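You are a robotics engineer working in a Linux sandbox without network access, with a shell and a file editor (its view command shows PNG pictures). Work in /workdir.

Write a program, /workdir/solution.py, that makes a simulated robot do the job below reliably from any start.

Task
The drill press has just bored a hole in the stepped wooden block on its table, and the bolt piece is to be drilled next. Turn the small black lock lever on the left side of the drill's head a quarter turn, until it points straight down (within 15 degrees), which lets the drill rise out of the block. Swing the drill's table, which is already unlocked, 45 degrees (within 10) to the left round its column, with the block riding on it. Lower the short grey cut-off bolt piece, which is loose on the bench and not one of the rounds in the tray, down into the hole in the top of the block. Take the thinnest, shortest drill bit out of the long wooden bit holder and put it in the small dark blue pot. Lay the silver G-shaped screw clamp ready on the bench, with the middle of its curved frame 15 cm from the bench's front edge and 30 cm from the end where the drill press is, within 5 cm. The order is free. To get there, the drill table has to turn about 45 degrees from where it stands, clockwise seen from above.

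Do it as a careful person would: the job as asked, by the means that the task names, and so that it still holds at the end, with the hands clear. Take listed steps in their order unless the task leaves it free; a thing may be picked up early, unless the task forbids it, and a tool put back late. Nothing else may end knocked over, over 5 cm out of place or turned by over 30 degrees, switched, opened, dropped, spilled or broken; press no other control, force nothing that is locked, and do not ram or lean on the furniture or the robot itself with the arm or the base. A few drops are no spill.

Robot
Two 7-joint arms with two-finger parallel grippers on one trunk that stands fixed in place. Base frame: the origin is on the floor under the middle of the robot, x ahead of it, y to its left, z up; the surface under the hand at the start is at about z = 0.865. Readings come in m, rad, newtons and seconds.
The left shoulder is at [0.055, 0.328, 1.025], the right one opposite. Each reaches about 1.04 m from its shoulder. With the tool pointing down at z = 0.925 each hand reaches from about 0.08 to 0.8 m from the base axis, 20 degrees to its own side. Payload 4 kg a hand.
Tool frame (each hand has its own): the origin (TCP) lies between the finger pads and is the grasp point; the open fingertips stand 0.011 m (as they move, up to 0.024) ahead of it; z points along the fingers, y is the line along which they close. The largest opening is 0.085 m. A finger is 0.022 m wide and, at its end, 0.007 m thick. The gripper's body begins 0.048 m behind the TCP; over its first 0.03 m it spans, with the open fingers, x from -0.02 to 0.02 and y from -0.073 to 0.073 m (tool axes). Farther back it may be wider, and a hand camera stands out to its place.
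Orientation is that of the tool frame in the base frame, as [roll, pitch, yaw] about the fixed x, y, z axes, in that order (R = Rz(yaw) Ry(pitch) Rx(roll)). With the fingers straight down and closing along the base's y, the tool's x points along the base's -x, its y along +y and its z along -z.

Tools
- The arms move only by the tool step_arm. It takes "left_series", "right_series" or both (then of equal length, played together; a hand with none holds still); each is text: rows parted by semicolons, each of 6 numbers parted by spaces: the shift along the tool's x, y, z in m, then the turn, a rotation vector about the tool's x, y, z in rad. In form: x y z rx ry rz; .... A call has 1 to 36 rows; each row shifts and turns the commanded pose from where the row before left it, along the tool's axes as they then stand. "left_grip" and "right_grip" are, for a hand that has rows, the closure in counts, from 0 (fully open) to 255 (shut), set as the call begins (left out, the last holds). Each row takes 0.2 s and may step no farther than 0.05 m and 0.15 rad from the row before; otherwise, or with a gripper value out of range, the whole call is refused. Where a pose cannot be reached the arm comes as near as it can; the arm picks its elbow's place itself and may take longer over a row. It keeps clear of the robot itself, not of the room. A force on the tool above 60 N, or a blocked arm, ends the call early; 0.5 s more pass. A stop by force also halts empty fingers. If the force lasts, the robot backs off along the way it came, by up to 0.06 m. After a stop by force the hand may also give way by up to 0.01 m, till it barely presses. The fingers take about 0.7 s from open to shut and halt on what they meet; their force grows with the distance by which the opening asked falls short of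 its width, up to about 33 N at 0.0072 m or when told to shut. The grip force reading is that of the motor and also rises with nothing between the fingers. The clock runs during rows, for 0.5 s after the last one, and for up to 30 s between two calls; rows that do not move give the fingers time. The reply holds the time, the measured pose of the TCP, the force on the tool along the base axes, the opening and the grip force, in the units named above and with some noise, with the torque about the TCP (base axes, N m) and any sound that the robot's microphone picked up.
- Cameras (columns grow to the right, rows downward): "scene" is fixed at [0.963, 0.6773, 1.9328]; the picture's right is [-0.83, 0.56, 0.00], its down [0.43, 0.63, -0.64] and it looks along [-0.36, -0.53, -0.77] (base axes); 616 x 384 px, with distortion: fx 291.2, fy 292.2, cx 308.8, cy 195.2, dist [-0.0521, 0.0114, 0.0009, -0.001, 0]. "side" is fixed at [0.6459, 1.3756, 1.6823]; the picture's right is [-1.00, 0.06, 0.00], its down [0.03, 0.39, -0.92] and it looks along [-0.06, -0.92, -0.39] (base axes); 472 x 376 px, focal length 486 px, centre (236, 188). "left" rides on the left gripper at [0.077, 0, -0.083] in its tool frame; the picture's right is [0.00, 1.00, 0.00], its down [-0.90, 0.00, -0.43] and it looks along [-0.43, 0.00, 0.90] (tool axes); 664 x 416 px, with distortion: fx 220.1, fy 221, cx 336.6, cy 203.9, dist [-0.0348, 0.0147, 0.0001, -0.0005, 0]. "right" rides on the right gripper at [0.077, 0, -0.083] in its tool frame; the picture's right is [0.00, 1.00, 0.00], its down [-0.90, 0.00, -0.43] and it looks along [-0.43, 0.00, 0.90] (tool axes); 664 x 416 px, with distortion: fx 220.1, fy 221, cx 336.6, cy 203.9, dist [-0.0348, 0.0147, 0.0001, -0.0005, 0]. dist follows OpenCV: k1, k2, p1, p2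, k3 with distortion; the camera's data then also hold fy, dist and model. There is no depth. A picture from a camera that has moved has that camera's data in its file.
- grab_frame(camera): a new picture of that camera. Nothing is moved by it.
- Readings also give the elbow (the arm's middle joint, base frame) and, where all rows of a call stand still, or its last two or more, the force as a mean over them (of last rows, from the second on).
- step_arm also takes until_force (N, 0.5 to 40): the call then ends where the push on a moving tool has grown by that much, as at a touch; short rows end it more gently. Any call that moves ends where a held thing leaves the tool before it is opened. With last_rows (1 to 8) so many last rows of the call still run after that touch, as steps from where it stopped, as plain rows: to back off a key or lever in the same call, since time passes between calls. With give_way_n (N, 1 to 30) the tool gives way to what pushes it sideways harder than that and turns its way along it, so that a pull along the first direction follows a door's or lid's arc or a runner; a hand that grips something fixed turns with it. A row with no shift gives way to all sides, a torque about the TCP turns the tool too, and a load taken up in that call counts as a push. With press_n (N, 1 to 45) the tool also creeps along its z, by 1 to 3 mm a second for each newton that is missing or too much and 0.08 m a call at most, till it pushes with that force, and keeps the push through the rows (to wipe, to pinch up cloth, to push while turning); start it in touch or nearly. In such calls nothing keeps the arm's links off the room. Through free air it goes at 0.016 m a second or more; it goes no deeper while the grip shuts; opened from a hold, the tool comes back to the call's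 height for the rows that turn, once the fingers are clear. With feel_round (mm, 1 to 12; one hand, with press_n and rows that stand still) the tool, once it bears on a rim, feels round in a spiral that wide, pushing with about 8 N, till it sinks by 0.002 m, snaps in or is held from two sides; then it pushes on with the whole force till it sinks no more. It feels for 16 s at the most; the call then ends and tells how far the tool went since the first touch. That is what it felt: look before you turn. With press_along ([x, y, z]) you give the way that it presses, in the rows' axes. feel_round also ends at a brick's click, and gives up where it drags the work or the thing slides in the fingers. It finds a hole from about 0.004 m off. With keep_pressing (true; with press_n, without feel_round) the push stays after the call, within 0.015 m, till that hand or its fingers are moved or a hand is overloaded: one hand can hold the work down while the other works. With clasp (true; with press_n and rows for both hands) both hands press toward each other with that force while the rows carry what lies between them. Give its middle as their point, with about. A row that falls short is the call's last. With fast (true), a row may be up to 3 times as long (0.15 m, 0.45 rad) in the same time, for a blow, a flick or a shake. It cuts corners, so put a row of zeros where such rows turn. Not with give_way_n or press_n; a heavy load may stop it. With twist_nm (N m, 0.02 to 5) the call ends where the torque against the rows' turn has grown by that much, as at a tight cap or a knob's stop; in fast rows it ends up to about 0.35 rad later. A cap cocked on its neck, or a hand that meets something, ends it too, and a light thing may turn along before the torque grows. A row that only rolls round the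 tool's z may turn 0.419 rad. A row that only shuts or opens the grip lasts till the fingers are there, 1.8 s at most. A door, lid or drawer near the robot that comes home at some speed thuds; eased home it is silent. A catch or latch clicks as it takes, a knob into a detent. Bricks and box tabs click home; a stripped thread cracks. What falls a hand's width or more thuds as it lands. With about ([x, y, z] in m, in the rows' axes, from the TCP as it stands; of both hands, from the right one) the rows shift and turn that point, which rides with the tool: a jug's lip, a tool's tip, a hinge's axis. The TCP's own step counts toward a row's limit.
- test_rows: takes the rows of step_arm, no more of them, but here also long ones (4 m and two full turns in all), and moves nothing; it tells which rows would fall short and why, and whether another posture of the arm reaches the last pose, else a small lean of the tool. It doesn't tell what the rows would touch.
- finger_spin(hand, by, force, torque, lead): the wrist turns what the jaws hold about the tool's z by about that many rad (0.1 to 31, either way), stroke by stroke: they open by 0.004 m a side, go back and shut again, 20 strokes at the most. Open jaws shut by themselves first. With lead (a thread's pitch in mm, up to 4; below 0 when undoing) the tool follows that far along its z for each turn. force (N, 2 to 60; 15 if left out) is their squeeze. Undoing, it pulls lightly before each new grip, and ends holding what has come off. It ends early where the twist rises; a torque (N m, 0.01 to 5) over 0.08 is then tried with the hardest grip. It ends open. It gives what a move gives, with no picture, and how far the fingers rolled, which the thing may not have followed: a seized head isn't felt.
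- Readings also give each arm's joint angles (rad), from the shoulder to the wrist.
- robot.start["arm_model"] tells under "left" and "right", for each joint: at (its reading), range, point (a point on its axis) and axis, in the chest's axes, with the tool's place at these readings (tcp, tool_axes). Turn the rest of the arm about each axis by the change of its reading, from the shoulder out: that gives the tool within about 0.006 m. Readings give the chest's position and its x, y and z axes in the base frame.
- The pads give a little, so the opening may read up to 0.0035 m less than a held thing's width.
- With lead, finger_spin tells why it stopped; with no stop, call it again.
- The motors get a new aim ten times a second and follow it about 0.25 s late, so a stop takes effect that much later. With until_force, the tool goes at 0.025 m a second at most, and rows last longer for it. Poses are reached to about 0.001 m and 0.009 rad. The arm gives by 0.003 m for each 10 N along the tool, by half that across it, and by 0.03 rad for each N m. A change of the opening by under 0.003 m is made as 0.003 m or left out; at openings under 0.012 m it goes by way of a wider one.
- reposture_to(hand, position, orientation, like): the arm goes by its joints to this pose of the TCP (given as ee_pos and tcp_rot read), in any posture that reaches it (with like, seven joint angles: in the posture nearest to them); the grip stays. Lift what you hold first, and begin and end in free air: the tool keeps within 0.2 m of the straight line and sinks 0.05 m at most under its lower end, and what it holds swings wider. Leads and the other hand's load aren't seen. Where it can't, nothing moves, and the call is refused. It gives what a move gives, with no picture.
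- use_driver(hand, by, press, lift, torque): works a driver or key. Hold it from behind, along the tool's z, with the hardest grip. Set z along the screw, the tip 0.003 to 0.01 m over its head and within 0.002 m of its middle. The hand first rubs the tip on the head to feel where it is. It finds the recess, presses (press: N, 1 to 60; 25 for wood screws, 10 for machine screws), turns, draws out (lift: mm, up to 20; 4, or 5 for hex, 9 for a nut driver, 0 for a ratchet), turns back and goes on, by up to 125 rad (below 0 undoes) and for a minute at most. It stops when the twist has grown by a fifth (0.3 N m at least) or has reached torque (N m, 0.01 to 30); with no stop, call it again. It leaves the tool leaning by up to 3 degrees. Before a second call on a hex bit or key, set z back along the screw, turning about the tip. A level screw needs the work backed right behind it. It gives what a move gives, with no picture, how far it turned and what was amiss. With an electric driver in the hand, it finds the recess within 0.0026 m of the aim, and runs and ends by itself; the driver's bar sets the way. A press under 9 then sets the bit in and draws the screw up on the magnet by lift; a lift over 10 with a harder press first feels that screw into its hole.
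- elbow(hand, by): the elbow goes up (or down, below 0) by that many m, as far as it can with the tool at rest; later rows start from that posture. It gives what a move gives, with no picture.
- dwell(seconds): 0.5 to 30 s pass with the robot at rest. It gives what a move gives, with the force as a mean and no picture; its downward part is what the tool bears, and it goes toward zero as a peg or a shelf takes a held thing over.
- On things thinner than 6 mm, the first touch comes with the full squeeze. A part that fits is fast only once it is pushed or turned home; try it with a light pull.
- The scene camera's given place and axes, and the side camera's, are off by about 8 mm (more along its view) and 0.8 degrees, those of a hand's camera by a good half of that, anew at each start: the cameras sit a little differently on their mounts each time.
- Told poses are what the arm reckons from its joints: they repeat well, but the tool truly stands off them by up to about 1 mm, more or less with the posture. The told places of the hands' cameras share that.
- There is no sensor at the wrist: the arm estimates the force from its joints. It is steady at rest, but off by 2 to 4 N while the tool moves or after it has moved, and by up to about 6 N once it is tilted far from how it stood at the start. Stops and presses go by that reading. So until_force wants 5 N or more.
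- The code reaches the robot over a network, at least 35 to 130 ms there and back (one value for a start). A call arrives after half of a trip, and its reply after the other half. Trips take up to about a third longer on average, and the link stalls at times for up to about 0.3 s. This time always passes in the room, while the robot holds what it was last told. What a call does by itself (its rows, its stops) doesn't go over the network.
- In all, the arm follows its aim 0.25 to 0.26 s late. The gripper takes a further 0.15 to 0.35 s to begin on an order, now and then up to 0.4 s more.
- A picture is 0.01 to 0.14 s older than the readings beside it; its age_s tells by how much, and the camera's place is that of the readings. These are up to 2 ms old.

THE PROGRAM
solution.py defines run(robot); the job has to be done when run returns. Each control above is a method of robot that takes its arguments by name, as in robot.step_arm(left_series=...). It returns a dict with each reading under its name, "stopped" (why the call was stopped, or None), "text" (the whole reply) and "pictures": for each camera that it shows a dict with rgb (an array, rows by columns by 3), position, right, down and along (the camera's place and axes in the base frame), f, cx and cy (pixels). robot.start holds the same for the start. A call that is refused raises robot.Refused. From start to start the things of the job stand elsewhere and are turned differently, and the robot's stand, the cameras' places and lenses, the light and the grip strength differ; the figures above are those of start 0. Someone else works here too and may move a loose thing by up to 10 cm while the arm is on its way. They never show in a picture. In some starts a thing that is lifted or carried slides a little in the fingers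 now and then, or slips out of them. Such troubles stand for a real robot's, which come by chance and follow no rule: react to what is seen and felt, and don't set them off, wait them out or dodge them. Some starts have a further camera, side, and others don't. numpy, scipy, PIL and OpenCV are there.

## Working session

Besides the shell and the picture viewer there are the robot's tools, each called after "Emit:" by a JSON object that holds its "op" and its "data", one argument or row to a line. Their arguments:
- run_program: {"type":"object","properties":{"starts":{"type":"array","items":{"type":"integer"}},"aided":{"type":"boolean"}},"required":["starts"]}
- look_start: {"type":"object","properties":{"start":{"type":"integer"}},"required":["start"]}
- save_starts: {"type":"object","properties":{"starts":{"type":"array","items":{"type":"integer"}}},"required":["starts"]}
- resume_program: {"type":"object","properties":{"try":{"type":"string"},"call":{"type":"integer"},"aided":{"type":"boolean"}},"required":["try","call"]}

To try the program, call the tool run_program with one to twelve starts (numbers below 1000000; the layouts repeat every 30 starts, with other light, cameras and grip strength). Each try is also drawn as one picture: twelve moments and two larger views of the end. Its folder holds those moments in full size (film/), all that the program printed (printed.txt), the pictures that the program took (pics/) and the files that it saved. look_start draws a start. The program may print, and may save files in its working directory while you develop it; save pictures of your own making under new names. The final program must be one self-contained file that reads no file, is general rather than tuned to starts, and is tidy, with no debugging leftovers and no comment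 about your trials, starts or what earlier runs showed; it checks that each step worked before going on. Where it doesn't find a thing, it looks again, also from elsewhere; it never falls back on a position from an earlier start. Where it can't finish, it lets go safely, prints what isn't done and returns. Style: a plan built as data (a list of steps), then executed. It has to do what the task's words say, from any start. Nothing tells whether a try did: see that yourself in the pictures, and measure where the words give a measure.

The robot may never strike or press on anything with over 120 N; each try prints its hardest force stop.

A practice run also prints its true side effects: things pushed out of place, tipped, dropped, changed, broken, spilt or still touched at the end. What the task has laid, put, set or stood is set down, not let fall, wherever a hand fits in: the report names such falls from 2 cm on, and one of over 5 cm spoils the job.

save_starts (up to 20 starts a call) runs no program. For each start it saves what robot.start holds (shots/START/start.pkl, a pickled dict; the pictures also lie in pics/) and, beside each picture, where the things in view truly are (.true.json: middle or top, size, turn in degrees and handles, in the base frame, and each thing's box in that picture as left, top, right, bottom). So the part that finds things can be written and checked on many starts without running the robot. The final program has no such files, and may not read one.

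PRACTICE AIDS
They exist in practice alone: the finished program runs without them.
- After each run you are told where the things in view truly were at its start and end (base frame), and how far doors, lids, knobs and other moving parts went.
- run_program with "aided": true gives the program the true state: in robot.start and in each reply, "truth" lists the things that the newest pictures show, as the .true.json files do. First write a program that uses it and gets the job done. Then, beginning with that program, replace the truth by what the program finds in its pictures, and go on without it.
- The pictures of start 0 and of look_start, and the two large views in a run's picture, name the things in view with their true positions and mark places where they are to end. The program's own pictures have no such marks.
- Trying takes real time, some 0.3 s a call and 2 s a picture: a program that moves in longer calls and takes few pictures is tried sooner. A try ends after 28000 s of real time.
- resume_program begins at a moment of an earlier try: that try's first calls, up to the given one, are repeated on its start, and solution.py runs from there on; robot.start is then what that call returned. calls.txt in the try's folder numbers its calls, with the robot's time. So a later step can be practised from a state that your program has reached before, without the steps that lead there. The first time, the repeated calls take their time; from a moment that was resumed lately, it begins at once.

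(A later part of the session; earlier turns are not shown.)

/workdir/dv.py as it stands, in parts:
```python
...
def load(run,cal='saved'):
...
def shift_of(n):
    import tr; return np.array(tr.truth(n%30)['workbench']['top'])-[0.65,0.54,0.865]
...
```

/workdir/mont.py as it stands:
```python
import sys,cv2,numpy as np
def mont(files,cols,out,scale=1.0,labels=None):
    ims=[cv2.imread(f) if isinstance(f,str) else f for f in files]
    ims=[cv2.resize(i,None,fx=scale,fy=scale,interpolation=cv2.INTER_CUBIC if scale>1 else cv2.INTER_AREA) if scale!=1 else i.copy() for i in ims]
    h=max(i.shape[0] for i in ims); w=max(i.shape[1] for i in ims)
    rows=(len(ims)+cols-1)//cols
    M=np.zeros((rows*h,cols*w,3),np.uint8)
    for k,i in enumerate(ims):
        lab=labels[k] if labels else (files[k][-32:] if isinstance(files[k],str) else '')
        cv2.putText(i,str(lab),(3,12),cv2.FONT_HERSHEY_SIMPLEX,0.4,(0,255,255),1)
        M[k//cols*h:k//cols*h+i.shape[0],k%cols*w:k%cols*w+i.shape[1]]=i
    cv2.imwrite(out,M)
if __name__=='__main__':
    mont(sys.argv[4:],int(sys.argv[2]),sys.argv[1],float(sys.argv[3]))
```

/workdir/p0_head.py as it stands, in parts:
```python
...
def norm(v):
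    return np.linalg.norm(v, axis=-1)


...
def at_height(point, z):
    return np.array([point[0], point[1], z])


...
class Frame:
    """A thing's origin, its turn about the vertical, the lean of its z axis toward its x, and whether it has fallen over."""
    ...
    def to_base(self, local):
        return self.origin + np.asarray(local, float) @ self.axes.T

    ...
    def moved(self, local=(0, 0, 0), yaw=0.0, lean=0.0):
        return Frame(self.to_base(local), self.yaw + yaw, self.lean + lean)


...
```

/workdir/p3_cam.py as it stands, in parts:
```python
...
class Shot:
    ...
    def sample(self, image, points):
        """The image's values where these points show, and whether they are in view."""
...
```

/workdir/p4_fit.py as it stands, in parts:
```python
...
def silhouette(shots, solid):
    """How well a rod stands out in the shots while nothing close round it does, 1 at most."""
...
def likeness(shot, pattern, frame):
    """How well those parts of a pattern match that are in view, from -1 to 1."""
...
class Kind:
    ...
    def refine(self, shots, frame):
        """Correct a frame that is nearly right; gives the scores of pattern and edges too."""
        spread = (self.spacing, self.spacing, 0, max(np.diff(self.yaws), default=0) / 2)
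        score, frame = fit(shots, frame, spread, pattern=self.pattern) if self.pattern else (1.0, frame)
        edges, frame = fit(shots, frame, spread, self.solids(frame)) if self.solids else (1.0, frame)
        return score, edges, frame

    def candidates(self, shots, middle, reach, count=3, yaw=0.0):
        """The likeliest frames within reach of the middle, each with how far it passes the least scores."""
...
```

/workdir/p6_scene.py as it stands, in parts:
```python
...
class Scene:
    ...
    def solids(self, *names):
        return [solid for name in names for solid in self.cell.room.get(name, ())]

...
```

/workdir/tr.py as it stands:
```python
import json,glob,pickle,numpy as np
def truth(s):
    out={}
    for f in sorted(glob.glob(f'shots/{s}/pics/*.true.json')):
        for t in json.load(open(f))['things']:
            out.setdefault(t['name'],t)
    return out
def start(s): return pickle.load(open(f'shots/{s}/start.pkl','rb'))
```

```bash
cd /workdir && cat p3_cam.py p2_cell.py; ls runs
```

```text
# ---------------------------------------------------------------- pictures

class Mount:
    """How a hand camera truly sits (a shift and a turn in its own axes), and how it shows the bench's wood."""

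    def __init__(self):
        self.error = np.zeros(6)
        self.wood = None
        self.shots, self.matches = [], []

    def add(self, shot):
        """Keep a shot, and correct the camera's place by the grain that it shares with earlier ones."""
        if self.wood is None:
            self.wood = wood_tint(shot)
        if len(self.matches) < 40:
            partners = sorted(self.shots, key=lambda old: norm(old.place - shot.place))
            for old in [old for old in partners if norm(old.place - shot.place) > 0.03][:4]:
                pixels = match_on_bench(old, shot)
                if len(pixels[0]) >= 8:
                    self.matches.append((old, shot, *pixels))
            if self.matches and self.matches[-1][1] is shot:
                self.calibrate()
        self.shots.append(shot)

    def calibrate(self):
        def misfit(values):
            self.error, z = values[:6], BENCH_HEIGHT + values[6]
            gaps = [(a.on_level(u, z) - b.on_level(v, z))[:, :2].ravel() for a, b, u, v in self.matches]
            return np.r_[np.arcsinh(np.concatenate(gaps) / 0.001), values / ([0.003] * 3 + [0.005] * 3 + [0.0002])]

        self.error = least_squares(misfit, np.r_[self.error, 0], x_scale=0.001).x[:6]


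class Shot:
    """A hand camera's picture, with the camera's lens and place."""

    def __init__(self, picture, mount, tool, opening, blockers=()):
        self.rgb = np.asarray(picture["rgb"], np.float32)
        self.mount, self.tool, self.opening, self.blockers = mount, tool, opening, blockers
        self.told_place = np.array(picture["position"], float)
        told = np.stack([picture["right"], picture["down"], picture["along"]], 1)
        self.told_axes = Rotation.from_matrix(told).as_matrix()
        self.focal = np.array([picture["f"], picture.get("fy", picture["f"])], float)
        self.centre = np.array([picture["cx"], picture["cy"]], float)
        self.lens = np.array(picture.get("dist", np.zeros(5)), float)

    place = property(lambda self: self.told_place + self.told_axes @ self.mount.error[:3])
    axes = property(lambda self: self.told_axes @ turn(self.mount.error[3:]))

    def distort(self, flat):
        k1, k2, p1, p2, k3 = self.lens
        x, y = flat[..., 0], flat[..., 1]
        r2 = x * x + y * y
        radial = 1 + r2 * (k1 + r2 * (k2 + r2 * k3))
        return np.stack([x * radial + 2 * p1 * x * y + p2 * (r2 + 2 * x * x),
                         y * radial + 2 * p2 * x * y + p1 * (r2 + 2 * y * y)], -1)

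    def project(self, points):
        """Pixels (column, row) of points; far outside the picture for points behind the camera."""
        local = (np.asarray(points, float) - self.place) @ self.axes
        flat = np.where(local[..., 2:] > 0.005, local[..., :2] / np.maximum(local[..., 2:], 0.005), 3.0)
        return self.distort(np.clip(flat, -3, 3)) * self.focal + self.centre

    def rays(self, pixels):
        target = (np.asarray(pixels, float) - self.centre) / self.focal
        flat = target
        for _ in range(8):
            flat = np.clip(flat + target - self.distort(flat), -3, 3)
        return unit(np.concatenate([flat, np.ones_like(flat[..., :1])], -1)) @ self.axes.T

    def on_level(self, pixels, z):
        """Where the rays through these pixels meet the level z."""
        rays = self.rays(pixels)
        return self.place + rays * ((z - self.place[2]) / np.minimum(rays[..., 2:], -1e-3))

    def from_tool(self, points):
        return self.tool[0] + np.asarray(points, float) @ self.tool[1].T

    @cached_property
    def free(self):
        """1 where the hand's own parts and the other arm leave the view free, else 0."""
        half, tip = self.opening / 2, fingertip_reach(self.opening)
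        parts = [corners((-0.0115, 0.0115), (half - 0.0005, half + 0.008), (tip + 0.001, tip - 0.04)),
                 corners((-0.01, 0.01), (half + 0.004, half + 0.015), (tip - 0.005, tip - 0.045)),
                 np.vstack([corners((-0.02, 0.02), (half, half + 0.03), (tip - 0.042,)),
                            corners((-0.02, 0.024), (0.004 + 0.3 * half, 0.078), (-0.066,))]),
                 corners((-0.03, 0.04), (0, 0.03), (-0.068, -0.075))]
        mask = np.ones(self.rgb.shape[:2], np.float32)
        for part, side in product(parts, (1, -1)):
            pixels = self.project(self.from_tool(part * [1, side, 1]))
            cv2.fillConvexPoly(mask, cv2.convexHull(np.round(pixels).astype(np.int32)), 0)
        for centre, radius in self.blockers:
            if (centre - self.place) @ self.axes[:, 2] > radius + 0.01:
                pixels = self.project(centre + radius * unit(corners(*[(-2, -1, 1, 2)] * 3)))
                cv2.fillConvexPoly(mask, cv2.convexHull(np.round(pixels).astype(np.int32)), 0)
        return cv2.erode(mask, np.ones((3, 3)), borderValue=0)

    @cached_property
    def light(self):
        """Logarithm of the brightness."""
        return np.log(self.rgb.mean(2) + 8)

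    @cached_property
    def tint(self):
        """Logarithms of red to green and of green to blue, less those of the bench's wood."""
        colour = np.log(cv2.GaussianBlur(self.rgb, (0, 0), 0.6) + 4)
        return colour[..., :2] - colour[..., 1:] - self.mount.wood

    @cached_property
    def grey(self):
        """0 for the colour of the bench's wood, near 1 for things without colour, more for blue."""
        return -self.tint.sum(2) / (0.75 * self.mount.wood.sum())

    steel = cached_property(lambda self: np.clip((self.grey - 0.2) / 0.5, 0, 1))
    blue = cached_property(lambda self: np.clip((self.grey - 1.25) / 0.3, 0, 1))
    red = cached_property(lambda self: np.clip((self.tint[..., 0] - 0.04) / 0.08, 0, 1) * (self.light > 3.3))

    @cached_property
    def wood(self):
        """How much a pixel looks like the bare bench, from 0 to 1."""
        off = np.hypot(self.tint[..., 0] / 0.16, np.minimum(self.tint[..., 1], 0) / 0.24)
        return np.exp(-off ** 4) * np.clip((self.light - 3.3) / 0.5, 0, 1)

    @cached_property
    def bright_wood(self):
        """Like wood, but without the bench's shaded sides."""
        usual = np.median(self.light[self.wood > 0.9]) if self.wood.max() > 0.9 else 0.0
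        return self.wood * np.clip((self.light - usual + 0.8) / 0.3, 0, 1).astype(np.float32)

    def darker(self, pixels, step):
        """How much darker a spot or line, narrower than so many pixels, is than its surroundings, from 0 to 1."""
        window = cv2.getStructuringElement(cv2.MORPH_ELLIPSE, (pixels, pixels))
        light = cv2.GaussianBlur(self.light, (0, 0), 0.4 + pixels / 45)
        return np.clip(cv2.morphologyEx(light, cv2.MORPH_BLACKHAT, window) / step, 0, 1)

    dark_spots = cached_property(lambda self: self.darker(27, 0.9))
    dark_lines = cached_property(lambda self: self.darker(9, 0.4))

    @cached_property
    def odd(self):
        """How much a pixel stands out from its surroundings, in brightness or by lack of colour, from 0 to 1."""
        open_view = np.where(self.free[..., None] > 0, self.rgb, cv2.medianBlur(self.rgb.astype(np.uint8), 151))
        change = np.log((self.rgb + 6) / (cv2.medianBlur(open_view.astype(np.uint8), 41) + np.float32(6)))
        return np.clip(1.7 * np.abs(change.mean(2)) + 3 * np.maximum(change[..., 2] - change[..., 0], 0) - 0.4, 0, 1)

    metal = cached_property(lambda self: self.steel * self.odd)

    @cached_property
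    def edges(self):
        """Products xx, xy, yy of the slopes of brightness and tint."""
        layers = cv2.GaussianBlur(np.dstack([self.light, 0.8 * self.tint * np.clip(self.light - 3, 0, 1)[..., None]]),
                                  (0, 0), 0.7)
        x, y = (cv2.Scharr(layers, -1, *order, scale=1 / 32) for order in ((1, 0), (0, 1)))
        return np.dstack([(x * x).sum(2), (x * y).sum(2), (y * y).sum(2)])

    def sample(self, image, points):
        """The image's values where these points show, and whether they are in view."""
        pixels = self.project(points).astype(np.float32)
        shape, count = pixels.shape[:-1], pixels.size // 2
        pixels = np.resize(pixels, (count // 1024 + 1, 1024, 2))
        values, seen = (cv2.remap(layer, pixels, None, cv2.INTER_LINEAR) for layer in (image, self.free))
        return (values.reshape(-1, *image.shape[2:])[:count].reshape(shape + image.shape[2:]),
                (seen.ravel()[:count] > 0.99).reshape(shape))


def wood_tint(shot):
    """The most common tint among the bright, warm pixels of a picture of the bench."""
    colour = np.log(cv2.GaussianBlur(shot.rgb, (0, 0), 1.5) + 4)
    tint = (colour[..., :2] - colour[..., 1:])[(shot.free > 0) & (colour[..., 0] > 4.2)]
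    warm = tint[tint.sum(1) > 0.5]
    if len(warm) < 2000:
        raise Trouble("a hand's camera shows no wooden bench")
    return np.median(warm, 0).astype(np.float32)


def match_on_bench(first, second):
    """Pixel pairs at which two shots show the same spot of the bench's grain."""
    spacing, z = 0.0015, BENCH_HEIGHT
    middle = (first.place + second.place) / 2
    points = lattice(middle - (0.3, 0.5, 0), middle + (0.55, 0.5, 0), spacing, z)
    images, usable = [], np.ones(points.shape[:2], bool)
    for shot in (first, second):
        light, seen = shot.sample(shot.light, points)
        detail = cv2.GaussianBlur(light, (0, 0), 1.3) - cv2.GaussianBlur(light, (0, 0), 7)
        images.append(np.clip(128 + 900 * detail, 0, 255).astype(np.uint8))
        steep = (shot.place[2] - z) / norm(points - shot.place) > 0.5
        usable &= cv2.blur((seen & steep & (shot.sample(shot.wood, points)[0] > 0.3)).astype(np.float32), (45, 45)) > 0.96
    spots = cv2.goodFeaturesToTrack(images[0], 150, 0.01, 14, mask=usable.astype(np.uint8), blockSize=15)
    if spots is None:
        return np.zeros((0, 2)), np.zeros((0, 2))
    moved = cv2.calcOpticalFlowPyrLK(*images, spots, None, winSize=(29, 29), maxLevel=2)[0]
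    spots, moved = spots[:, 0], moved[:, 0]
    alike = np.array([cv2.matchTemplate(cv2.getRectSubPix(images[0], (29, 29), a), cv2.getRectSubPix(images[1], (29, 29), b),
                                        cv2.TM_CCOEFF_NORMED)[0, 0] for a, b in zip(spots, moved)]) > 0.7
    return tuple(shot.project(points[0, 0] + spacing * np.c_[at[alike, ::-1], np.zeros(alike.sum())])
                 for shot, at in ((first, spots), (second, moved)))


class Cell:
    """The robot, its newest readings, and the solids that its arms keep clear of."""

    def __init__(self, robot):
        self.robot = robot
        self.reading = robot.start
        self.arms = {hand: Arm(self, hand) for hand in HANDS}
        self.parked = set()
        self.room = {hand: [rod(Frame(at_height(arm.chain.points[0], 0)), 0.06, 0, arm.shoulder[2] + 0.06)]
                     for hand, arm in self.arms.items()}
        trunk = Frame(np.zeros(3))
        self.room["mast"] = [rod(trunk.moved((-0.02, 0, 0)), 0.045, 0, 1.8),
                             Solid(trunk, (-0.13, -0.13, 1.56), (0.16, 0.13, 1.85))]

    def call(self, control, **arguments):
        reply = getattr(self.robot, control)(**arguments)
        if "t" in reply:
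            self.reading = reply
        for arm in self.arms.values():
            if arm.has_slipped:
                raise Trouble(f"the {arm.hold.name} slipped out of the fingers")
        return reply

    def park(self, arm):
        """Get an arm out to its own side, clear of the bench and of the other arm's work."""
        if arm not in self.parked:
            arm.reach([Way([(arm.shoulder + out * heading(arm.side * swing) + 0.15 * UP, aim(arm.side * azimuth, pitch))])
                       for out, swing, azimuth, pitch in product((0.45, 0.55), (45, 55), (-10, 20, 50), (45, 70))],
                      Limits(margin=0.03))
            self.parked.add(arm)

    def use(self, arm):
        """Make room for an arm to work."""
        self.park(arm.other)
        self.parked.discard(arm)
        return arm

    def cheapest(self, plans):
        """The arm and the key of the plan that suit each other best, or None.

        A plan lists pairs of ways and limits. While an arm holds something, the other one is not asked.
        """
        best, least = None, np.inf
        arms = [arm for arm in self.arms.values() if arm.hold] or sorted(self.arms.values(), key=lambda arm: arm in self.parked)
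        for (key, plan), arm in product(plans.items(), arms):
            cost = 0.6 * (arm in self.parked)
            for ways, limits in plan:
                ranked = arm.rank(ways, replace(limits, alone=True)) if cost + min((way.cost for way in ways), default=np.inf) < least else []
                cost += ranked[0][0] if ranked else np.inf
            if cost < least:
                best, least = (arm, key), cost
        return best

    def choose(self, *plan):
        """Make room for the arm that suits a plan best, and give it."""
        best = self.cheapest({None: plan})
        if not best:
            raise NoWay("neither arm finds a clear way")
        return self.use(best[0])

    def observe(self, *views):
        """A picture from each view that can be got to, by one hand if it can do them all."""
        best = self.cheapest({None: [(ways, VIEWING) for ways in views]})
        shots = []
        for ways in views:
            with suppress(NoWay):
                shots.append((self.use(best[0]) if best else self.choose((ways, VIEWING))).observe(ways))
        if not shots:
            raise NoWay("neither hand gets to a place to look from")
        return shots
003_start0
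004_start0
005_start0
006_start0
007_start0
008_start0
009_start0
009_start10
009_start17
010_start0
011_start0
012_start0
013_start0
014_start0
015_start1
015_start2
015_start3
015_start4
015_start5
015_start6
016_start0
016_start18
016_start26
016_start7
017_start23
017_start26
017_start3
017_start7
```

```bash
cd /workdir && cat > t26.py <<'EOF'
from dv import *
import tr
def tpos(s,name):
    t=(s.truth or {}).get(name); 
    return None if not t else np.array(t.get('centre',t.get('top')))
for run in sys.argv[1:]:
    S=load(run); n=int(run.split('start')[1]); sh=shift_of(n); B=Frame(np.array([0.2,-0.38,0.865])+sh)
    sv=[s for s in S if 'survey' in s.tag or 'find_bench' in s.tag]
    true=np.array(tr.truth(n%30)['cut-off bolt piece']['centre'])
    t=time.process_time(); c=BOLT.candidates(sv,B.to_base((0.45,0.72,0)),(0.45,0.72),8)
    print(run,'survey',' '.join('%.2f%s'%(a,'*' if norm((f.origin-true)[:2])<0.01 else '') for a,f in c),'%.1fs'%(time.process_time()-t))
    for i,s in enumerate(S):
        if 'seek' in s.tag and 'bolt' in s.tag and i+1<len(S) and S[i+1].tag.split()[1]==s.tag.split()[1] and int(S[i+1].tag.split()[0])-int(s.tag.split()[0])<6:
            p=tpos(s,'cut-off bolt piece')
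            if p is None: continue
            c=BOLT.candidates(S[i:i+2],at_height(p,0.865),0.17,8)
            sc=BOLT.refine(S[i:i+2],Frame(at_height(p,0.865)))
            print('   ',s.tag[:40],' '.join('%.2f%s'%(a,'*' if norm((f.origin-p)[:2])<0.005 else '') for a,f in c[:4]),'| p %.2f e %.2f s %.2f'%(sc[0],sc[1],silhouette(S[i:i+2],*BOLT.solids(sc[2]))),((sc[2].origin-p)[:2]*1000).round(1))
        if 'is_still_there' in s.tag and 'bolt' in s.tag:
            p=tpos(s,'cut-off bolt piece')
            if p is None: continue
            F=Frame(at_height(p,0.865)); _,e,f=BOLT.refine([s],F); G=F.moved((0.0,0.03,0)); _,e2,f2=BOLT.refine([s],G)
            print('   ',s.tag[:40],'like %.2f e %.2f'%(likeness(s,BOLT.pattern,f),e),((f.origin-p)[:2]*1000).round(1),'| off: %.2f %.2f'%(likeness(s,BOLT.pattern,f2),e2))
EOF
export OMP_NUM_THREADS=1; (python t26.py 015_start1 015_start2 015_start3 015_start4 015_start5 015_start6 > /tmp/a.txt 2>&1 &  python t26.py 016_start0 016_start18 016_start26 017_start23 017_start3 017_start7 > /tmp/b.txt 2>&1; wait); cat /tmp/a.txt /tmp/b.txt
```

```text
015_start1 survey 0.19* -0.10 -0.11 -0.31 -0.36 -0.39 -0.54 -0.55 2.3s
015_start2 survey 0.21* -0.02 -0.10 -0.15 -0.40 -0.46 -0.73 -0.95 2.2s
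015_start3 survey 0.17* -0.06 -0.07 -0.43 -0.45 -0.57 -0.67 -0.86 2.1s
015_start4 survey 0.14* -0.10 -0.14 -0.14 -0.21 -0.41 -0.68 -0.78 2.2s
015_start5 survey 0.01 -0.11 -0.14 -0.17 -0.19 -0.40 -0.62 -0.97 2.2s
015_start6 survey 0.20* -0.02 -0.24 -0.25 -0.26 -0.49 -0.56 -0.66 2.1s
016_start0 survey 0.03* -0.08 -0.09 -0.14 -0.41 -0.52 -0.72 -1.23 2.4s
    75 free_bolt/seek/views_of 0.26* -0.10 -0.12 -0.36 | p 0.96 e 0.57 s 0.78 [0.3 0.6]
    84 free_bolt/pick/is_still_there like 0.97 e 0.59 [0.6 0.9] | off: 0.12 0.20
    87 free_bolt/pick/is_still_there like 0.98 e 0.51 [0.1 1.3] | off: 0.14 0.15
    106 free_bolt/seek/views_of 0.19* -0.21 -0.31 -0.32 | p 0.96 e 0.51 s 0.85 [-0.1  0.6]
    132 insert_bolt/pick/is_still_there like 0.98 e 0.51 [0.  0.5] | off: 1.00 0.48
    135 insert_bolt/pick/is_still_there like 1.00 e 0.64 [-0.6  0.1] | off: 0.71 0.34
016_start18 survey 0.20* -0.04 -0.08 -0.17 -0.21 -0.22 -0.34 -0.57 2.2s
    76 free_bolt/seek/views_of 0.30* -0.20 -0.21 -0.25 | p 0.96 e 0.63 s 0.89 [-1. -0.]
    102 insert_bolt/pick/is_still_there like 0.93 e 0.55 [-0.2 -0.1] | off: 1.00 0.57
    105 insert_bolt/pick/is_still_there like 1.00 e 0.55 [-1.3 -0.8] | off: 0.57 0.60
016_start26 survey 0.19* -0.05 -0.13 -0.22 -0.42 -0.43 -0.52 -0.70 2.2s
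    75 free_bolt/seek/views_of 0.29* -0.01 -0.24 -0.26 | p 1.00 e 0.58 s 0.89 [ 0.4 -0.3]
    101 insert_bolt/pick/is_still_there like 0.97 e 0.55 [ 0.8 -1.1] | off: 1.00 0.64
    104 insert_bolt/pick/is_still_there like 1.00 e 0.71 [-0.4 -1.6] | off: 0.50 0.71
017_start23 survey 0.25* -0.07 -0.14 -0.21 -0.30 -0.45 -0.60 -0.69 2.2s
    75 free_bolt/seek/views_of 0.27* -0.16 -0.23 -0.26 | p 1.00 e 0.57 s 0.87 [ 0.3 -0.6]
    103 insert_bolt/pick/is_still_there like 0.99 e 0.57 [ 0.6 -0.3] | off: 0.14 0.10
    106 insert_bolt/pick/is_still_there like 1.00 e 0.64 [-0.3  0.4] | off: 0.10 0.13
    119 free_bolt/seek/views_of -0.12 -0.17 -0.21 -0.25 | p 0.63 e 0.44 s 0.57 [-8.6  0.6]
    149 free_bolt/seek/views_of 0.10 -0.14 -0.17 -0.18 | p 0.89 e 0.34 s 0.36 [0.4 5.6]
    159 free_bolt/seek/views_of -0.17 -0.20 -0.30 -0.35 | p 0.49 e 0.36 s 0.57 [-5.5 -1.5]
    164 free_bolt/seek/views_of 0.18 -0.16 -0.24 -0.27 | p 0.86 e 0.52 s 0.90 [-6.6 -0.4]
    168 free_bolt/seek/views_of 0.24 -0.23 -0.23 -0.29 | p 0.91 e 0.56 s 0.90 [-7.5  0.1]
    176 free_bolt/seek/views_of -0.11 -0.19 -0.22 -0.27 | p 0.25 e 0.08 s 0.00 [-13.2   0.2]
    184 free_bolt/seek/views_of 0.11 -0.17 -0.22 -0.26 | p 0.89 e 0.24 s 0.23 [-0.1  8.5]
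    193 free_bolt/seek/views_of -0.12 -0.20 -0.21 -0.21 | p 0.24 e 0.23 s 0.00 [-12.2   3.5]
    201 free_bolt/seek/views_of -0.12 -0.22 -0.24 -0.26 | p 0.22 e 0.46 s 0.00 [ 10.2 -14.2]
    209 free_bolt/seek/views_of -0.12 -0.25 -0.29 -0.49 | p 0.22 e 0.54 s 0.00 [ 3.5 14.7]
    217 free_bolt/seek/views_of 0.20 -0.09 -0.20 -0.22 | p 0.88 e 0.30 s 0.24 [1.9 7.5]
    226 free_bolt/seek/views_of -0.12 -0.21 -0.24 -0.24 | p 0.24 e 0.31 s 0.00 [-12.5   2.6]
    235 free_bolt/seek/views_of -0.12 -0.19 -0.20 -0.23 | p 0.25 e 0.29 s 0.00 [ 3.5 -7.3]
    278 insert_bolt/pick/seek/views_of -0.26 -0.32 -0.35 -0.36 | p 0.25 e 0.23 s -0.02 [-6.7 -7.8]
    288 insert_bolt/pick/seek/views_of -0.19 -0.20 -0.23 -0.32 | p 0.85 e 0.54 s 0.93 [-8.3 -0.3]
    292 insert_bolt/pick/seek/views_of 0.23 -0.28 -0.33 -0.33 | p 0.90 e 0.56 s 0.94 [-9.1  0.3]
    296 insert_bolt/pick/seek/views_of -0.18 -0.23 -0.27 -0.31 | p 0.11 e 0.19 s 0.13 [-8.  -0.4]
    306 insert_bolt/pick/seek/views_of -0.25 -0.30 -0.33 -0.34 | p 0.24 e 0.22 s -0.06 [-6.7 -9.2]
    316 insert_bolt/pick/seek/views_of -0.16 -0.19 -0.26 -0.26 | p 0.86 e 0.53 s 0.91 [-8.4 -0.4]
    320 insert_bolt/pick/seek/views_of 0.24 -0.30 -0.34 -0.41 | p 0.90 e 0.56 s 0.91 [-9.2 -0.1]
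    324 insert_bolt/pick/seek/views_of -0.17 -0.25 -0.29 -0.34 | p 0.11 e 0.19 s 0.16 [-7.4 -0.8]
    328 insert_bolt/pick/seek/views_of -0.25 -0.40 -0.41 -0.44 | p 0.18 e 0.19 s 0.14 [-8.3 -0.8]
    332 insert_bolt/pick/seek/views_of -0.22 -0.31 -0.31 -0.32 | p 0.22 e 0.20 s -0.03 [ -6.6 -10.9]
    336 insert_bolt/pick/seek/views_of -0.27 -0.31 -0.31 -0.57 | p 0.61 e 0.37 s 0.60 [-6.9 -2.4]
    340 insert_bolt/pick/seek/views_of 0.19 -0.14 -0.19 -0.29 | p 0.80 e 0.54 s 0.92 [-6.4 -1.1]
    344 insert_bolt/pick/seek/views_of -0.21 -0.22 -0.34 -0.42 | p 0.90 e 0.57 s 0.96 [-7.3 -0.3]
    348 insert_bolt/pick/seek/views_of -0.19 -0.25 -0.26 -0.27 | p 0.12 e 0.19 s 0.11 [-8.1 -2.6]
    358 insert_bolt/pick/seek/views_of -0.17 -0.32 -0.38 -0.40 | p 0.26 e 0.22 s -0.02 [-6.7 -7.7]
    368 insert_bolt/pick/seek/views_of 0.19 -0.09 -0.16 -0.33 | p 0.87 e 0.53 s 0.93 [-7.3 -0.7]
    372 insert_bolt/pick/seek/views_of -0.22 -0.22 -0.25 -0.40 | p 0.90 e 0.57 s 0.94 [-8.2 -0.2]
    376 insert_bolt/pick/seek/views_of -0.16 -0.26 -0.29 -0.29 | p 0.12 e 0.19 s 0.16 [-6.9 -1.1]
    386 insert_bolt/pick/seek/views_of -0.22 -0.30 -0.36 -0.43 | p 0.23 e 0.22 s -0.03 [-6.9 -8.2]
    396 insert_bolt/pick/seek/views_of -0.14 -0.18 -0.18 -0.23 | p 0.84 e 0.53 s 0.93 [-7.  -1.1]
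    400 insert_bolt/pick/seek/views_of 0.25 -0.16 -0.17 -0.29 | p 0.89 e 0.56 s 0.95 [-7.6 -0.4]
    404 insert_bolt/pick/seek/views_of -0.18 -0.24 -0.32 -0.35 | p 0.12 e 0.19 s 0.14 [-7.2 -1.7]
017_start3 survey 0.14* -0.04 -0.09 -0.21 -0.40 -0.44 -0.56 -0.92 2.2s
    75 free_bolt/seek/views_of -0.91 -0.91 -0.91 -0.91 | p 0.00 e 0.00 s 0.00 [0. 0.]
    79 free_bolt/seek/views_of -0.91 -0.91 -0.91 -0.91 | p 0.00 e 0.00 s 0.00 [0. 0.]
    83 free_bolt/seek/views_of -0.91 -0.91 -0.91 -0.91 | p 0.00 e 0.00 s 0.00 [0. 0.]
    87 free_bolt/seek/views_of -0.91 -0.91 -0.91 -0.91 | p 0.00 e 0.00 s 0.00 [0. 0.]
    91 free_bolt/seek/views_of -0.91 -0.91 -0.91 -0.91 | p 0.00 e 0.00 s 0.00 [0. 0.]
    95 free_bolt/seek/views_of -0.91 -0.91 -0.91 -0.91 | p 0.00 e 0.00 s 0.00 [0. 0.]
    99 free_bolt/seek/views_of -0.91 -0.91 -0.91 -0.91 | p 0.00 e 0.00 s 0.00 [0. 0.]
    103 free_bolt/seek/views_of -0.91 -0.91 -0.91 -0.91 | p 0.00 e 0.00 s 0.00 [0. 0.]
    107 free_bolt/seek/views_of -0.91 -0.91 -0.91 -0.91 | p 0.00 e 0.00 s 0.00 [0. 0.]
    111 free_bolt/seek/views_of -0.91 -0.91 -0.91 -0.91 | p 0.00 e 0.00 s 0.00 [0. 0.]
    115 free_bolt/seek/views_of -0.91 -0.91 -0.91 -0.91 | p 0.00 e 0.00 s 0.00 [0. 0.]
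    119 free_bolt/seek/views_of -0.91 -0.91 -0.91 -0.91 | p 0.00 e 0.00 s 0.00 [0. 0.]
    123 free_bolt/seek/views_of -0.91 -0.91 -0.91 -0.91 | p 0.00 e 0.00 s 0.00 [0. 0.]
    127 free_bolt/seek/views_of -0.91 -0.91 -0.91 -0.91 | p 0.00 e 0.00 s 0.00 [0. 0.]
    131 free_bolt/seek/views_of -0.91 -0.91 -0.91 -0.91 | p 0.00 e 0.00 s 0.00 [0. 0.]
    135 free_bolt/seek/views_of -0.91 -0.91 -0.91 -0.91 | p 0.00 e 0.00 s 0.00 [0. 0.]
    139 free_bolt/seek/views_of -0.91 -0.91 -0.91 -0.91 | p 0.00 e 0.00 s 0.00 [0. 0.]
    143 free_bolt/seek/views_of -0.91 -0.91 -0.91 -0.91 | p 0.00 e 0.00 s 0.00 [0. 0.]
    147 free_bolt/seek/views_of -0.91 -0.91 -0.91 -0.91 | p 0.00 e 0.00 s 0.00 [0. 0.]
    151 free_bolt/seek/views_of -0.91 -0.91 -0.91 -0.91 | p 0.00 e 0.00 s 0.00 [0. 0.]
    155 free_bolt/seek/views_of -0.91 -0.91 -0.91 -0.91 | p 0.00 e 0.00 s 0.00 [0. 0.]
    159 free_bolt/seek/views_of -0.91 -0.91 -0.91 -0.91 | p 0.00 e 0.00 s 0.00 [0. 0.]
    163 free_bolt/seek/views_of -0.91 -0.91 -0.91 -0.91 | p 0.00 e 0.00 s 0.00 [0. 0.]
017_start7 survey 0.18* -0.09 -0.11 -0.11 -0.12 -0.25 -0.40 -0.68 2.3s
    73 free_bolt/seek/views_of 0.30* -0.04 -0.25 -0.39 | p 0.96 e 0.63 s 0.85 [ 1.  -0.4]
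    107 insert_bolt/pick/is_still_there like 1.00 e 0.61 [ 1.4 -0.3] | off: 0.14 0.05
    110 insert_bolt/pick/is_still_there like 1.00 e 0.68 [ 1.5 -1. ] | off: 0.82 0.37
```

```bash
cd /workdir && cat > t27.py <<'EOF'
from dv import *
run,name=sys.argv[1:3]; lo,hi=map(int,sys.argv[3:5]); TN={'bolt':'cut-off bolt piece','bit':'3 mm drill bit'}[name]
S=load(run,'fit' if len(sys.argv)>5 else 'saved')
S=[s for s in S if lo<=int(s.tag.split()[0])<=hi]
for i,s in enumerate(S[:-1]):
    t=(s.truth or {}).get(TN)
    if not t or S[i+1].tag.split()[1]!=s.tag.split()[1] or int(S[i+1].tag.split()[0])-int(s.tag.split()[0])>3: continue
    p=np.array(t['centre']); sh=S[i:i+2]
    if not all(x.sample(x.light,p[None])[1][0] for x in sh): continue
    c=sorted([q for k in KINDS[name] if k.pattern for q in k.candidates(sh,at_height(p,0.865),0.1,6)],key=lambda q:-q[0])
    k=KINDS[name][1]; a=k.candidates(sh,at_height(p,0.865),0.01,1)[0][1]; pp,e,f=k.refine(sh,a)
    print(s.tag[:30],'d %.2f %.2f'%tuple(norm(x.place-p) for x in sh),' '.join('%.2f%s%s'%(a,'F'*f.fallen,'*' if norm((f.origin-p)[:2])<0.015 else '') for a,f in c[:4]),'| p %.2f e %.2f s %.2f'%(pp,e,silhouette(sh,*k.solids(f))),((f.origin-p)[:2]*1000).round(1),'yaw %.0f'%f.yaw,t.get('yaw'),t.get('tilt'))
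EOF
export OMP_NUM_THREADS=1; (python t27.py 017_start23 bolt 113 330 > /tmp/a.txt 2>&1 &  python t27.py 017_start3 bit 284 600 fit > /tmp/b.txt 2>&1; wait); cat /tmp/a.txt /tmp/b.txt
```

```text
(no output)
```

```bash
cd /workdir && python - <<'EOF'
from dv import *
S=load('017_start23'); print([s.tag.split()[0] for s in S])
S=load('017_start3'); print([(s.tag.split()[0],s.tag.split('/')[-2][:8]) for s in S if int(s.tag.split()[0])>260])
EOF
```

```text
['2', '4', '15', '19', '23', '27', '33', '37', '41', '47', '51', '65', '69', '75', '79', '93', '97', '103', '106', '119', '123', '136', '140', '145', '149', '154', '159', '164', '168', '172', '176', '180', '184', '189', '193', '197', '201', '205', '209', '213', '217', '222', '226', '231', '235', '240', '244', '257', '264', '268', '272', '278', '282', '288', '292', '296', '300', '306', '310', '316', '320', '324', '328', '332', '336', '340', '344', '348', '352', '358', '362', '368', '372', '376', '380', '386', '390', '396', '400', '404', '408', '414', '418', '422', '426', '431', '434', '445', '451', '458', '462', '468', '472', '479', '482', '500', '504']
[('261', 'see_hold'), ('266', 'pick'), ('269', 'pick'), ('289', 'see_hold'), ('293', 'see_hold'), ('298', 'pick'), ('301', 'pick'), ('309', 'see_hold'), ('313', 'see_hold'), ('318', 'pick'), ('321', 'pick'), ('329', 'see_hold'), ('333', 'see_hold'), ('338', 'pick'), ('341', 'pick'), ('349', 'see_hold'), ('353', 'see_hold'), ('358', 'pick'), ('361', 'pick'), ('369', 'see_hold'), ('373', 'see_hold'), ('378', 'pick'), ('381', 'pick'), ('392', 'seek'), ('396', 'seek'), ('401', 'pick'), ('404', 'pick'), ('428', 'seek'), ('432', 'seek')]
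```

```bash
cd /workdir && sed -i 's/int(s.tag.split()\[0\])>3: continue/int(s.tag.split()[0])>5: continue/' t27.py; export OMP_NUM_THREADS=1; (python t27.py 017_start23 bolt 113 330 > /tmp/a.txt 2>&1 &  python t27.py 017_start3 bit 284 345 fit > /tmp/b.txt 2>&1; wait); cat /tmp/a.txt /tmp/b.txt
```

```text
119 free_bolt/seek/views_of d 0.28 0.27 0.25F* -0.12F -0.12* -0.15F | p 0.99 e 0.54 s 0.93 [ 1.  -2.3] yaw 165 75.0 90
136 free_bolt/push_table/see_t d 0.36 0.35 -0.15F -0.27 -0.30F -0.31F | p 0.45 e 0.41 s 0.00 [-10.7  10.4] yaw 100 75.0 90
159 free_bolt/seek/views_of d 0.38 0.38 0.26F* -0.23* -0.32F -0.34F | p 0.94 e 0.55 s 0.95 [ 1.9 -1.5] yaw 164 75.0 90
164 free_bolt/seek/views_of d 0.38 0.39 0.26F* 0.18* -0.14F -0.25 | p 0.94 e 0.55 s 0.95 [ 2.  -1.5] yaw 166 75.0 90
278 insert_bolt/pick/seek/view d 0.46 0.50 0.29F* -0.37F -0.37F -0.46 | p 0.90 e 0.59 s 0.90 [1.1 1.2] yaw 160 75.0 90
288 insert_bolt/pick/seek/view d 0.38 0.39 0.26F* -0.15F -0.20 -0.21F | p 0.96 e 0.56 s 0.94 [-0.2 -1.8] yaw 167 75.0 90
306 insert_bolt/pick/seek/view d 0.46 0.50 0.29F* -0.28F -0.44 -0.45 | p 0.90 e 0.59 s 0.92 [1.4 0.9] yaw 158 75.0 90
316 insert_bolt/pick/seek/view d 0.38 0.39 0.28F* -0.12F -0.25 -0.26F | p 0.96 e 0.57 s 0.96 [-0.1 -1.4] yaw 166 75.0 90
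```

```bash
cd /workdir && cp solution.py driver.py && cat > build.sh <<'EOF'
#!/bin/sh
cd /workdir && cat p0_head.py p1_arm.py p2_cell.py p3_cam.py p4_fit.py p5_things.py p6_scene.py p7_job.py p8_plan.py > solution.py
EOF
chmod +x build.sh && ./build.sh && python -c "import solution" && wc solution.py && cat driver.py
```

```text
 1909 11503 97587 solution.py
import sys,os; sys.path.insert(0,'/workdir')
import dev
def run(robot):
    dev.TRACK[0]=True
    dev.dv.run(robot)
```

Emit:
{"op": "run_program", "data": {
  "starts": [38,39,41]
}}

```text
start 38: the program ran to its end; ended at 499 s after 252 calls; force stops 0; side effects: none; picture: runs/018_start38/film.png
truly, at the start (base frame, m): quill lock lever middle [0.61, -0.203, 1.272], turned to 90.0 degrees (shut 0.0, open 90.0); drill table middle [0.676, -0.247, 0.978], turned to 0.0 degrees (shut 0.0, open 60.0); cut-off bolt piece middle [0.294, -0.138, 0.878], turned 105.0 degrees; holding block bore top [0.652, -0.261, 1.009], turned -90.0 degrees; 3 mm drill bit middle [0.91, 0.486, 0.903], turned 30.0 degrees; dip pot middle [0.821, 0.024, 0.89], turned 24.0 degrees; rusty screw clamp middle [0.552, 0.195, 0.877], turned -90.0 degrees; workbench top [0.65, 0.59, 0.865], turned -90.0 degrees; stop button middle [0.592, -0.285, 1.289], slid to -0.0 (shut 0.0, open 0.004); start button middle [0.589, -0.247, 1.289], slid to -0.0 (shut 0.0, open 0.004); chuck sleeve middle [0.652, -0.261, 1.155], turned to 0.0 degrees (shut -290.0, open 700.0); speed dial middle [0.582, -0.267, 1.319], turned to -0.0 degrees (shut 0.0, open 220.0); 9.5 mm drill bit middle [0.652, -0.261, 1.089], turned -90.0 degrees; chuck collar middle [0.652, -0.261, 1.179], turned to -0.0 degrees (shut 0.0, open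 360.0); vice screw middle [0.57, 0.419, 0.908], turned to -0.0 degrees (shut -4200.0, open 3540.0); quill middle [0.652, -0.261, 1.256], slid to -0.0 (shut -0.036, open 0.014)
truly, at the end (base frame, m): quill lock lever middle [0.634, -0.201, 1.247], turned to 0.3 degrees (shut 0.0, open 90.0); drill table middle [0.71, -0.172, 0.978], turned to 46.3 degrees (shut 0.0, open 60.0); holding block bore top [0.684, -0.162, 1.009], turned -137.0 degrees; dip pot middle [0.821, 0.024, 0.89], turned 24.0 degrees; rusty screw clamp middle [0.342, -0.039, 0.877], turned -90.0 degrees; workbench top [0.65, 0.59, 0.865], turned -90.0 degrees; pine offcut middle [0.55, 0.74, 0.875], turned -78.0 degrees; vice jaw middle [0.57, 0.51, 0.897], slid to -0.0 (shut -0.035, open 0.03); drill vice middle [0.57, 0.497, 0.893], turned -90.0 degrees; vice screw middle [0.57, 0.419, 0.908], turned to -0.0 degrees (shut -4200.0, open 3540.0); pine packer middle [0.64, 0.73, 0.881], turned -98.0 degrees
truly, parts that move: quill lock lever turns from 0 (shut) to 90 (open) degrees: 90 at the start, 0.3 to 90 on the way, 0.3 at the end; drill table turns from 0 (shut) to 60 (open) degrees: 0 at the start, 0 to 46.3 on the way, 46.3 at the end; stop button slides from 0 (shut) to 4 (open) mm: -0 at the start, -0 to -0 on the way, -0 at the end; start button slides from 0 (shut) to 4 (open) mm: -0 at the start, -0 to -0 on the way, -0 at the end; chuck sleeve turns from -290 (shut) to 700 (open) degrees: 0 at the start, 0 to 0 on the way, 0 at the end; speed dial turns from 0 (shut) to 220 (open) degrees: -0 at the start, -0 to -0 on the way, -0 at the end; chuck collar turns from 0 (shut) to 360 (open) degrees: -0 at the start, -0 to -0 on the way, -0 at the end; vice screw turns from -4200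 (shut) to 3540 (open) degrees: -0 at the start, -0 to -0 on the way, -0 at the end
put the bit in the pot: the bit is no longer where it was seen
The job is done.

start 39: the program ran to its end; ended at 706 s after 379 calls; force stops 0; side effects: none; picture: runs/018_start39/film.png
truly, at the start (base frame, m): quill lock lever middle [0.61, -0.203, 1.272], turned to 90.0 degrees (shut 0.0, open 90.0); drill table middle [0.676, -0.247, 0.978], turned to 0.0 degrees (shut 0.0, open 60.0); cut-off bolt piece middle [0.283, -0.041, 0.878], turned -143.0 degrees; holding block bore top [0.652, -0.261, 1.009], turned -90.0 degrees; 3 mm drill bit middle [0.91, 0.486, 0.903], turned 30.0 degrees; dip pot middle [1.022, 0.116, 0.89], turned 74.0 degrees; rusty screw clamp middle [0.552, 0.195, 0.877], turned -90.0 degrees; workbench top [0.65, 0.59, 0.865], turned -90.0 degrees; start button middle [0.589, -0.247, 1.289], slid to -0.0 (shut 0.0, open 0.004); chuck sleeve middle [0.652, -0.261, 1.155], turned to 0.0 degrees (shut -290.0, open 700.0); speed dial middle [0.582, -0.267, 1.319], turned to -0.0 degrees (shut 0.0, open 220.0); 9.5 mm drill bit middle [0.652, -0.261, 1.089], turned -90.0 degrees; chuck collar middle [0.652, -0.261, 1.179], turned to -0.0 degrees (shut 0.0, open 360.0); vice screw middle [0.57, 0.419, 0.908], turned to -0.0 degrees (shut -4200.0, open 3540.0); quill middle [0.652, -0.261, 1.256], slid to -0.0 (shut -0.036, open 0.014); split holding block middle [0.652, -0.255, 1.01], turned -90.0 degrees
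truly, at the end (base frame, m): quill lock lever middle [0.635, -0.201, 1.247], turned to -0.0 degrees (shut 0.0, open 90.0); drill table middle [0.709, -0.173, 0.978], turned to 45.5 degrees (shut 0.0, open 60.0); holding block bore top [0.682, -0.169, 1.009], turned -135.0 degrees; dip pot middle [1.022, 0.116, 0.89], turned 74.0 degrees; rusty screw clamp middle [0.339, -0.031, 0.877], turned -90.0 degrees; workbench top [0.65, 0.59, 0.865], turned -90.0 degrees; vice jaw middle [0.57, 0.51, 0.897], slid to -0.0 (shut -0.035, open 0.03); drill vice middle [0.57, 0.497, 0.893], turned -90.0 degrees; vice screw middle [0.57, 0.419, 0.908], turned to -0.0 degrees (shut -4200.0, open 3540.0)
truly, parts that move: quill lock lever turns from 0 (shut) to 90 (open) degrees: 90 at the start, -0 to 90 on the way, -0 at the end; drill table turns from 0 (shut) to 60 (open) degrees: 0 at the start, 0 to 45.8 on the way, 45.5 at the end; start button slides from 0 (shut) to 4 (open) mm: -0 at the start, -0 to -0 on the way, -0 at the end; chuck sleeve turns from -290 (shut) to 700 (open) degrees: 0 at the start, 0 to 0 on the way, 0 at the end; speed dial turns from 0 (shut) to 220 (open) degrees: -0 at the start, -0 to -0 on the way, -0 at the end; chuck collar turns from 0 (shut) to 360 (open) degrees: -0 at the start, -0 to -0 on the way, -0 at the end; vice screw turns from -4200 (shut) to 3540 (open) degrees: -0 at the start, -0 to -0 on the way, -0 at the end; quill slides from -36 (shut) to 14 (open) mm: -0 at the start, -36 to -0 on the way, -36 at the end
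put the bit in the pot: neither arm finds a clear way to the bit
put the bit in the pot: the bit is no longer where it was seen
put the bit in the pot: neither arm finds a clear way to the bit
put the bit in the pot: neither arm finds a clear way to the bit
put the bit in the pot: neither arm finds a clear way to the bit
Not done: put the bit in the pot.

start 41: the program ran to its end; ended at 399 s after 212 calls; force stops 0; side effects: none; picture: runs/018_start41/film.png
truly, at the start (base frame, m): quill lock lever middle [0.66, -0.353, 1.272], turned to 90.0 degrees (shut 0.0, open 90.0); drill table middle [0.726, -0.397, 0.978], turned to 0.0 degrees (shut 0.0, open 60.0); cut-off bolt piece middle [0.593, -0.157, 0.878], turned -41.0 degrees; holding block bore top [0.702, -0.411, 1.009], turned -90.0 degrees; dip pot middle [0.866, -0.015, 0.89], turned -172.0 degrees; rusty screw clamp middle [0.602, 0.045, 0.877], turned -90.0 degrees; workbench top [0.7, 0.44, 0.865], turned -90.0 degrees; start button middle [0.639, -0.397, 1.289], slid to -0.0 (shut 0.0, open 0.004); speed dial middle [0.632, -0.417, 1.319], turned to -0.0 degrees (shut 0.0, open 220.0); chuck sleeve middle [0.702, -0.411, 1.155], turned to 0.0 degrees (shut -290.0, open 700.0); vice screw middle [0.62, 0.269, 0.908], turned to -0.0 degrees (shut -4200.0, open 3540.0); 9.5 mm drill bit middle [0.702, -0.411, 1.089], turned -90.0 degrees; vice jaw middle [0.62, 0.36, 0.897], slid to -0.0 (shut -0.035, open 0.03); chuck collar middle [0.702, -0.411, 1.179], turned to -0.0 degrees (shut 0.0, open 360.0); drill vice middle [0.62, 0.347, 0.893], turned -90.0 degrees; split holding block middle [0.702, -0.405, 1.01], turned -90.0 degrees
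truly, at the end (base frame, m): quill lock lever middle [0.685, -0.351, 1.247], turned to -0.0 degrees (shut 0.0, open 90.0); drill table middle [0.758, -0.324, 0.978], turned to 44.6 degrees (shut 0.0, open 60.0); holding block bore top [0.732, -0.318, 1.009], turned -134.0 degrees; dip pot middle [0.866, -0.015, 0.89], turned -172.0 degrees; rusty screw clamp middle [0.39, -0.187, 0.877], turned -90.0 degrees; workbench top [0.7, 0.44, 0.865], turned -90.0 degrees; pine offcut middle [0.6, 0.59, 0.875], turned -78.0 degrees; speed dial middle [0.632, -0.417, 1.319], turned to -0.0 degrees (shut 0.0, open 220.0); start button middle [0.639, -0.397, 1.289], slid to -0.0 (shut 0.0, open 0.004); chuck sleeve middle [0.702, -0.411, 1.191], turned to 0.0 degrees (shut -290.0, open 700.0); chuck collar middle [0.702, -0.411, 1.215], turned to -0.0 degrees (shut 0.0, open 360.0); 9.5 mm drill bit middle [0.702, -0.411, 1.125], turned -90.0 degrees; pine packer middle [0.69, 0.58, 0.881], turned -98.0 degrees; feed handle middle [0.742, -0.493, 1.298], turned to -121.3 degrees (shut -122.0, open 48.0); quill middle [0.702, -0.411, 1.292], slid to -0.036 (shut -0.036, open 0.014); hammer middle [0.64, 0.81, 0.881], turned 0.0 degrees
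truly, parts that move: quill lock lever turns from 0 (shut) to 90 (open) degrees: 90 at the start, -0 to 90 on the way, -0 at the end; drill table turns from 0 (shut) to 60 (open) degrees: 0 at the start, 0 to 44.6 on the way, 44.6 at the end; start button slides from 0 (shut) to 4 (open) mm: -0 at the start, -0 to -0 on the way, -0 at the end; speed dial turns from 0 (shut) to 220 (open) degrees: -0 at the start, -0 to -0 on the way, -0 at the end; chuck sleeve turns from -290 (shut) to 700 (open) degrees: 0 at the start, 0 to 0 on the way, 0 at the end; vice screw turns from -4200 (shut) to 3540 (open) degrees: -0 at the start, -0 to -0 on the way, -0 at the end; vice jaw slides from -35 (shut) to 30 (open) mm: -0 at the start, -0 to -0 on the way, -0 at the end; chuck collar turns from 0 (shut) to 360 (open) degrees: -0 at the start, -0 to -0 on the way, -0 at the end
The job is done.
```

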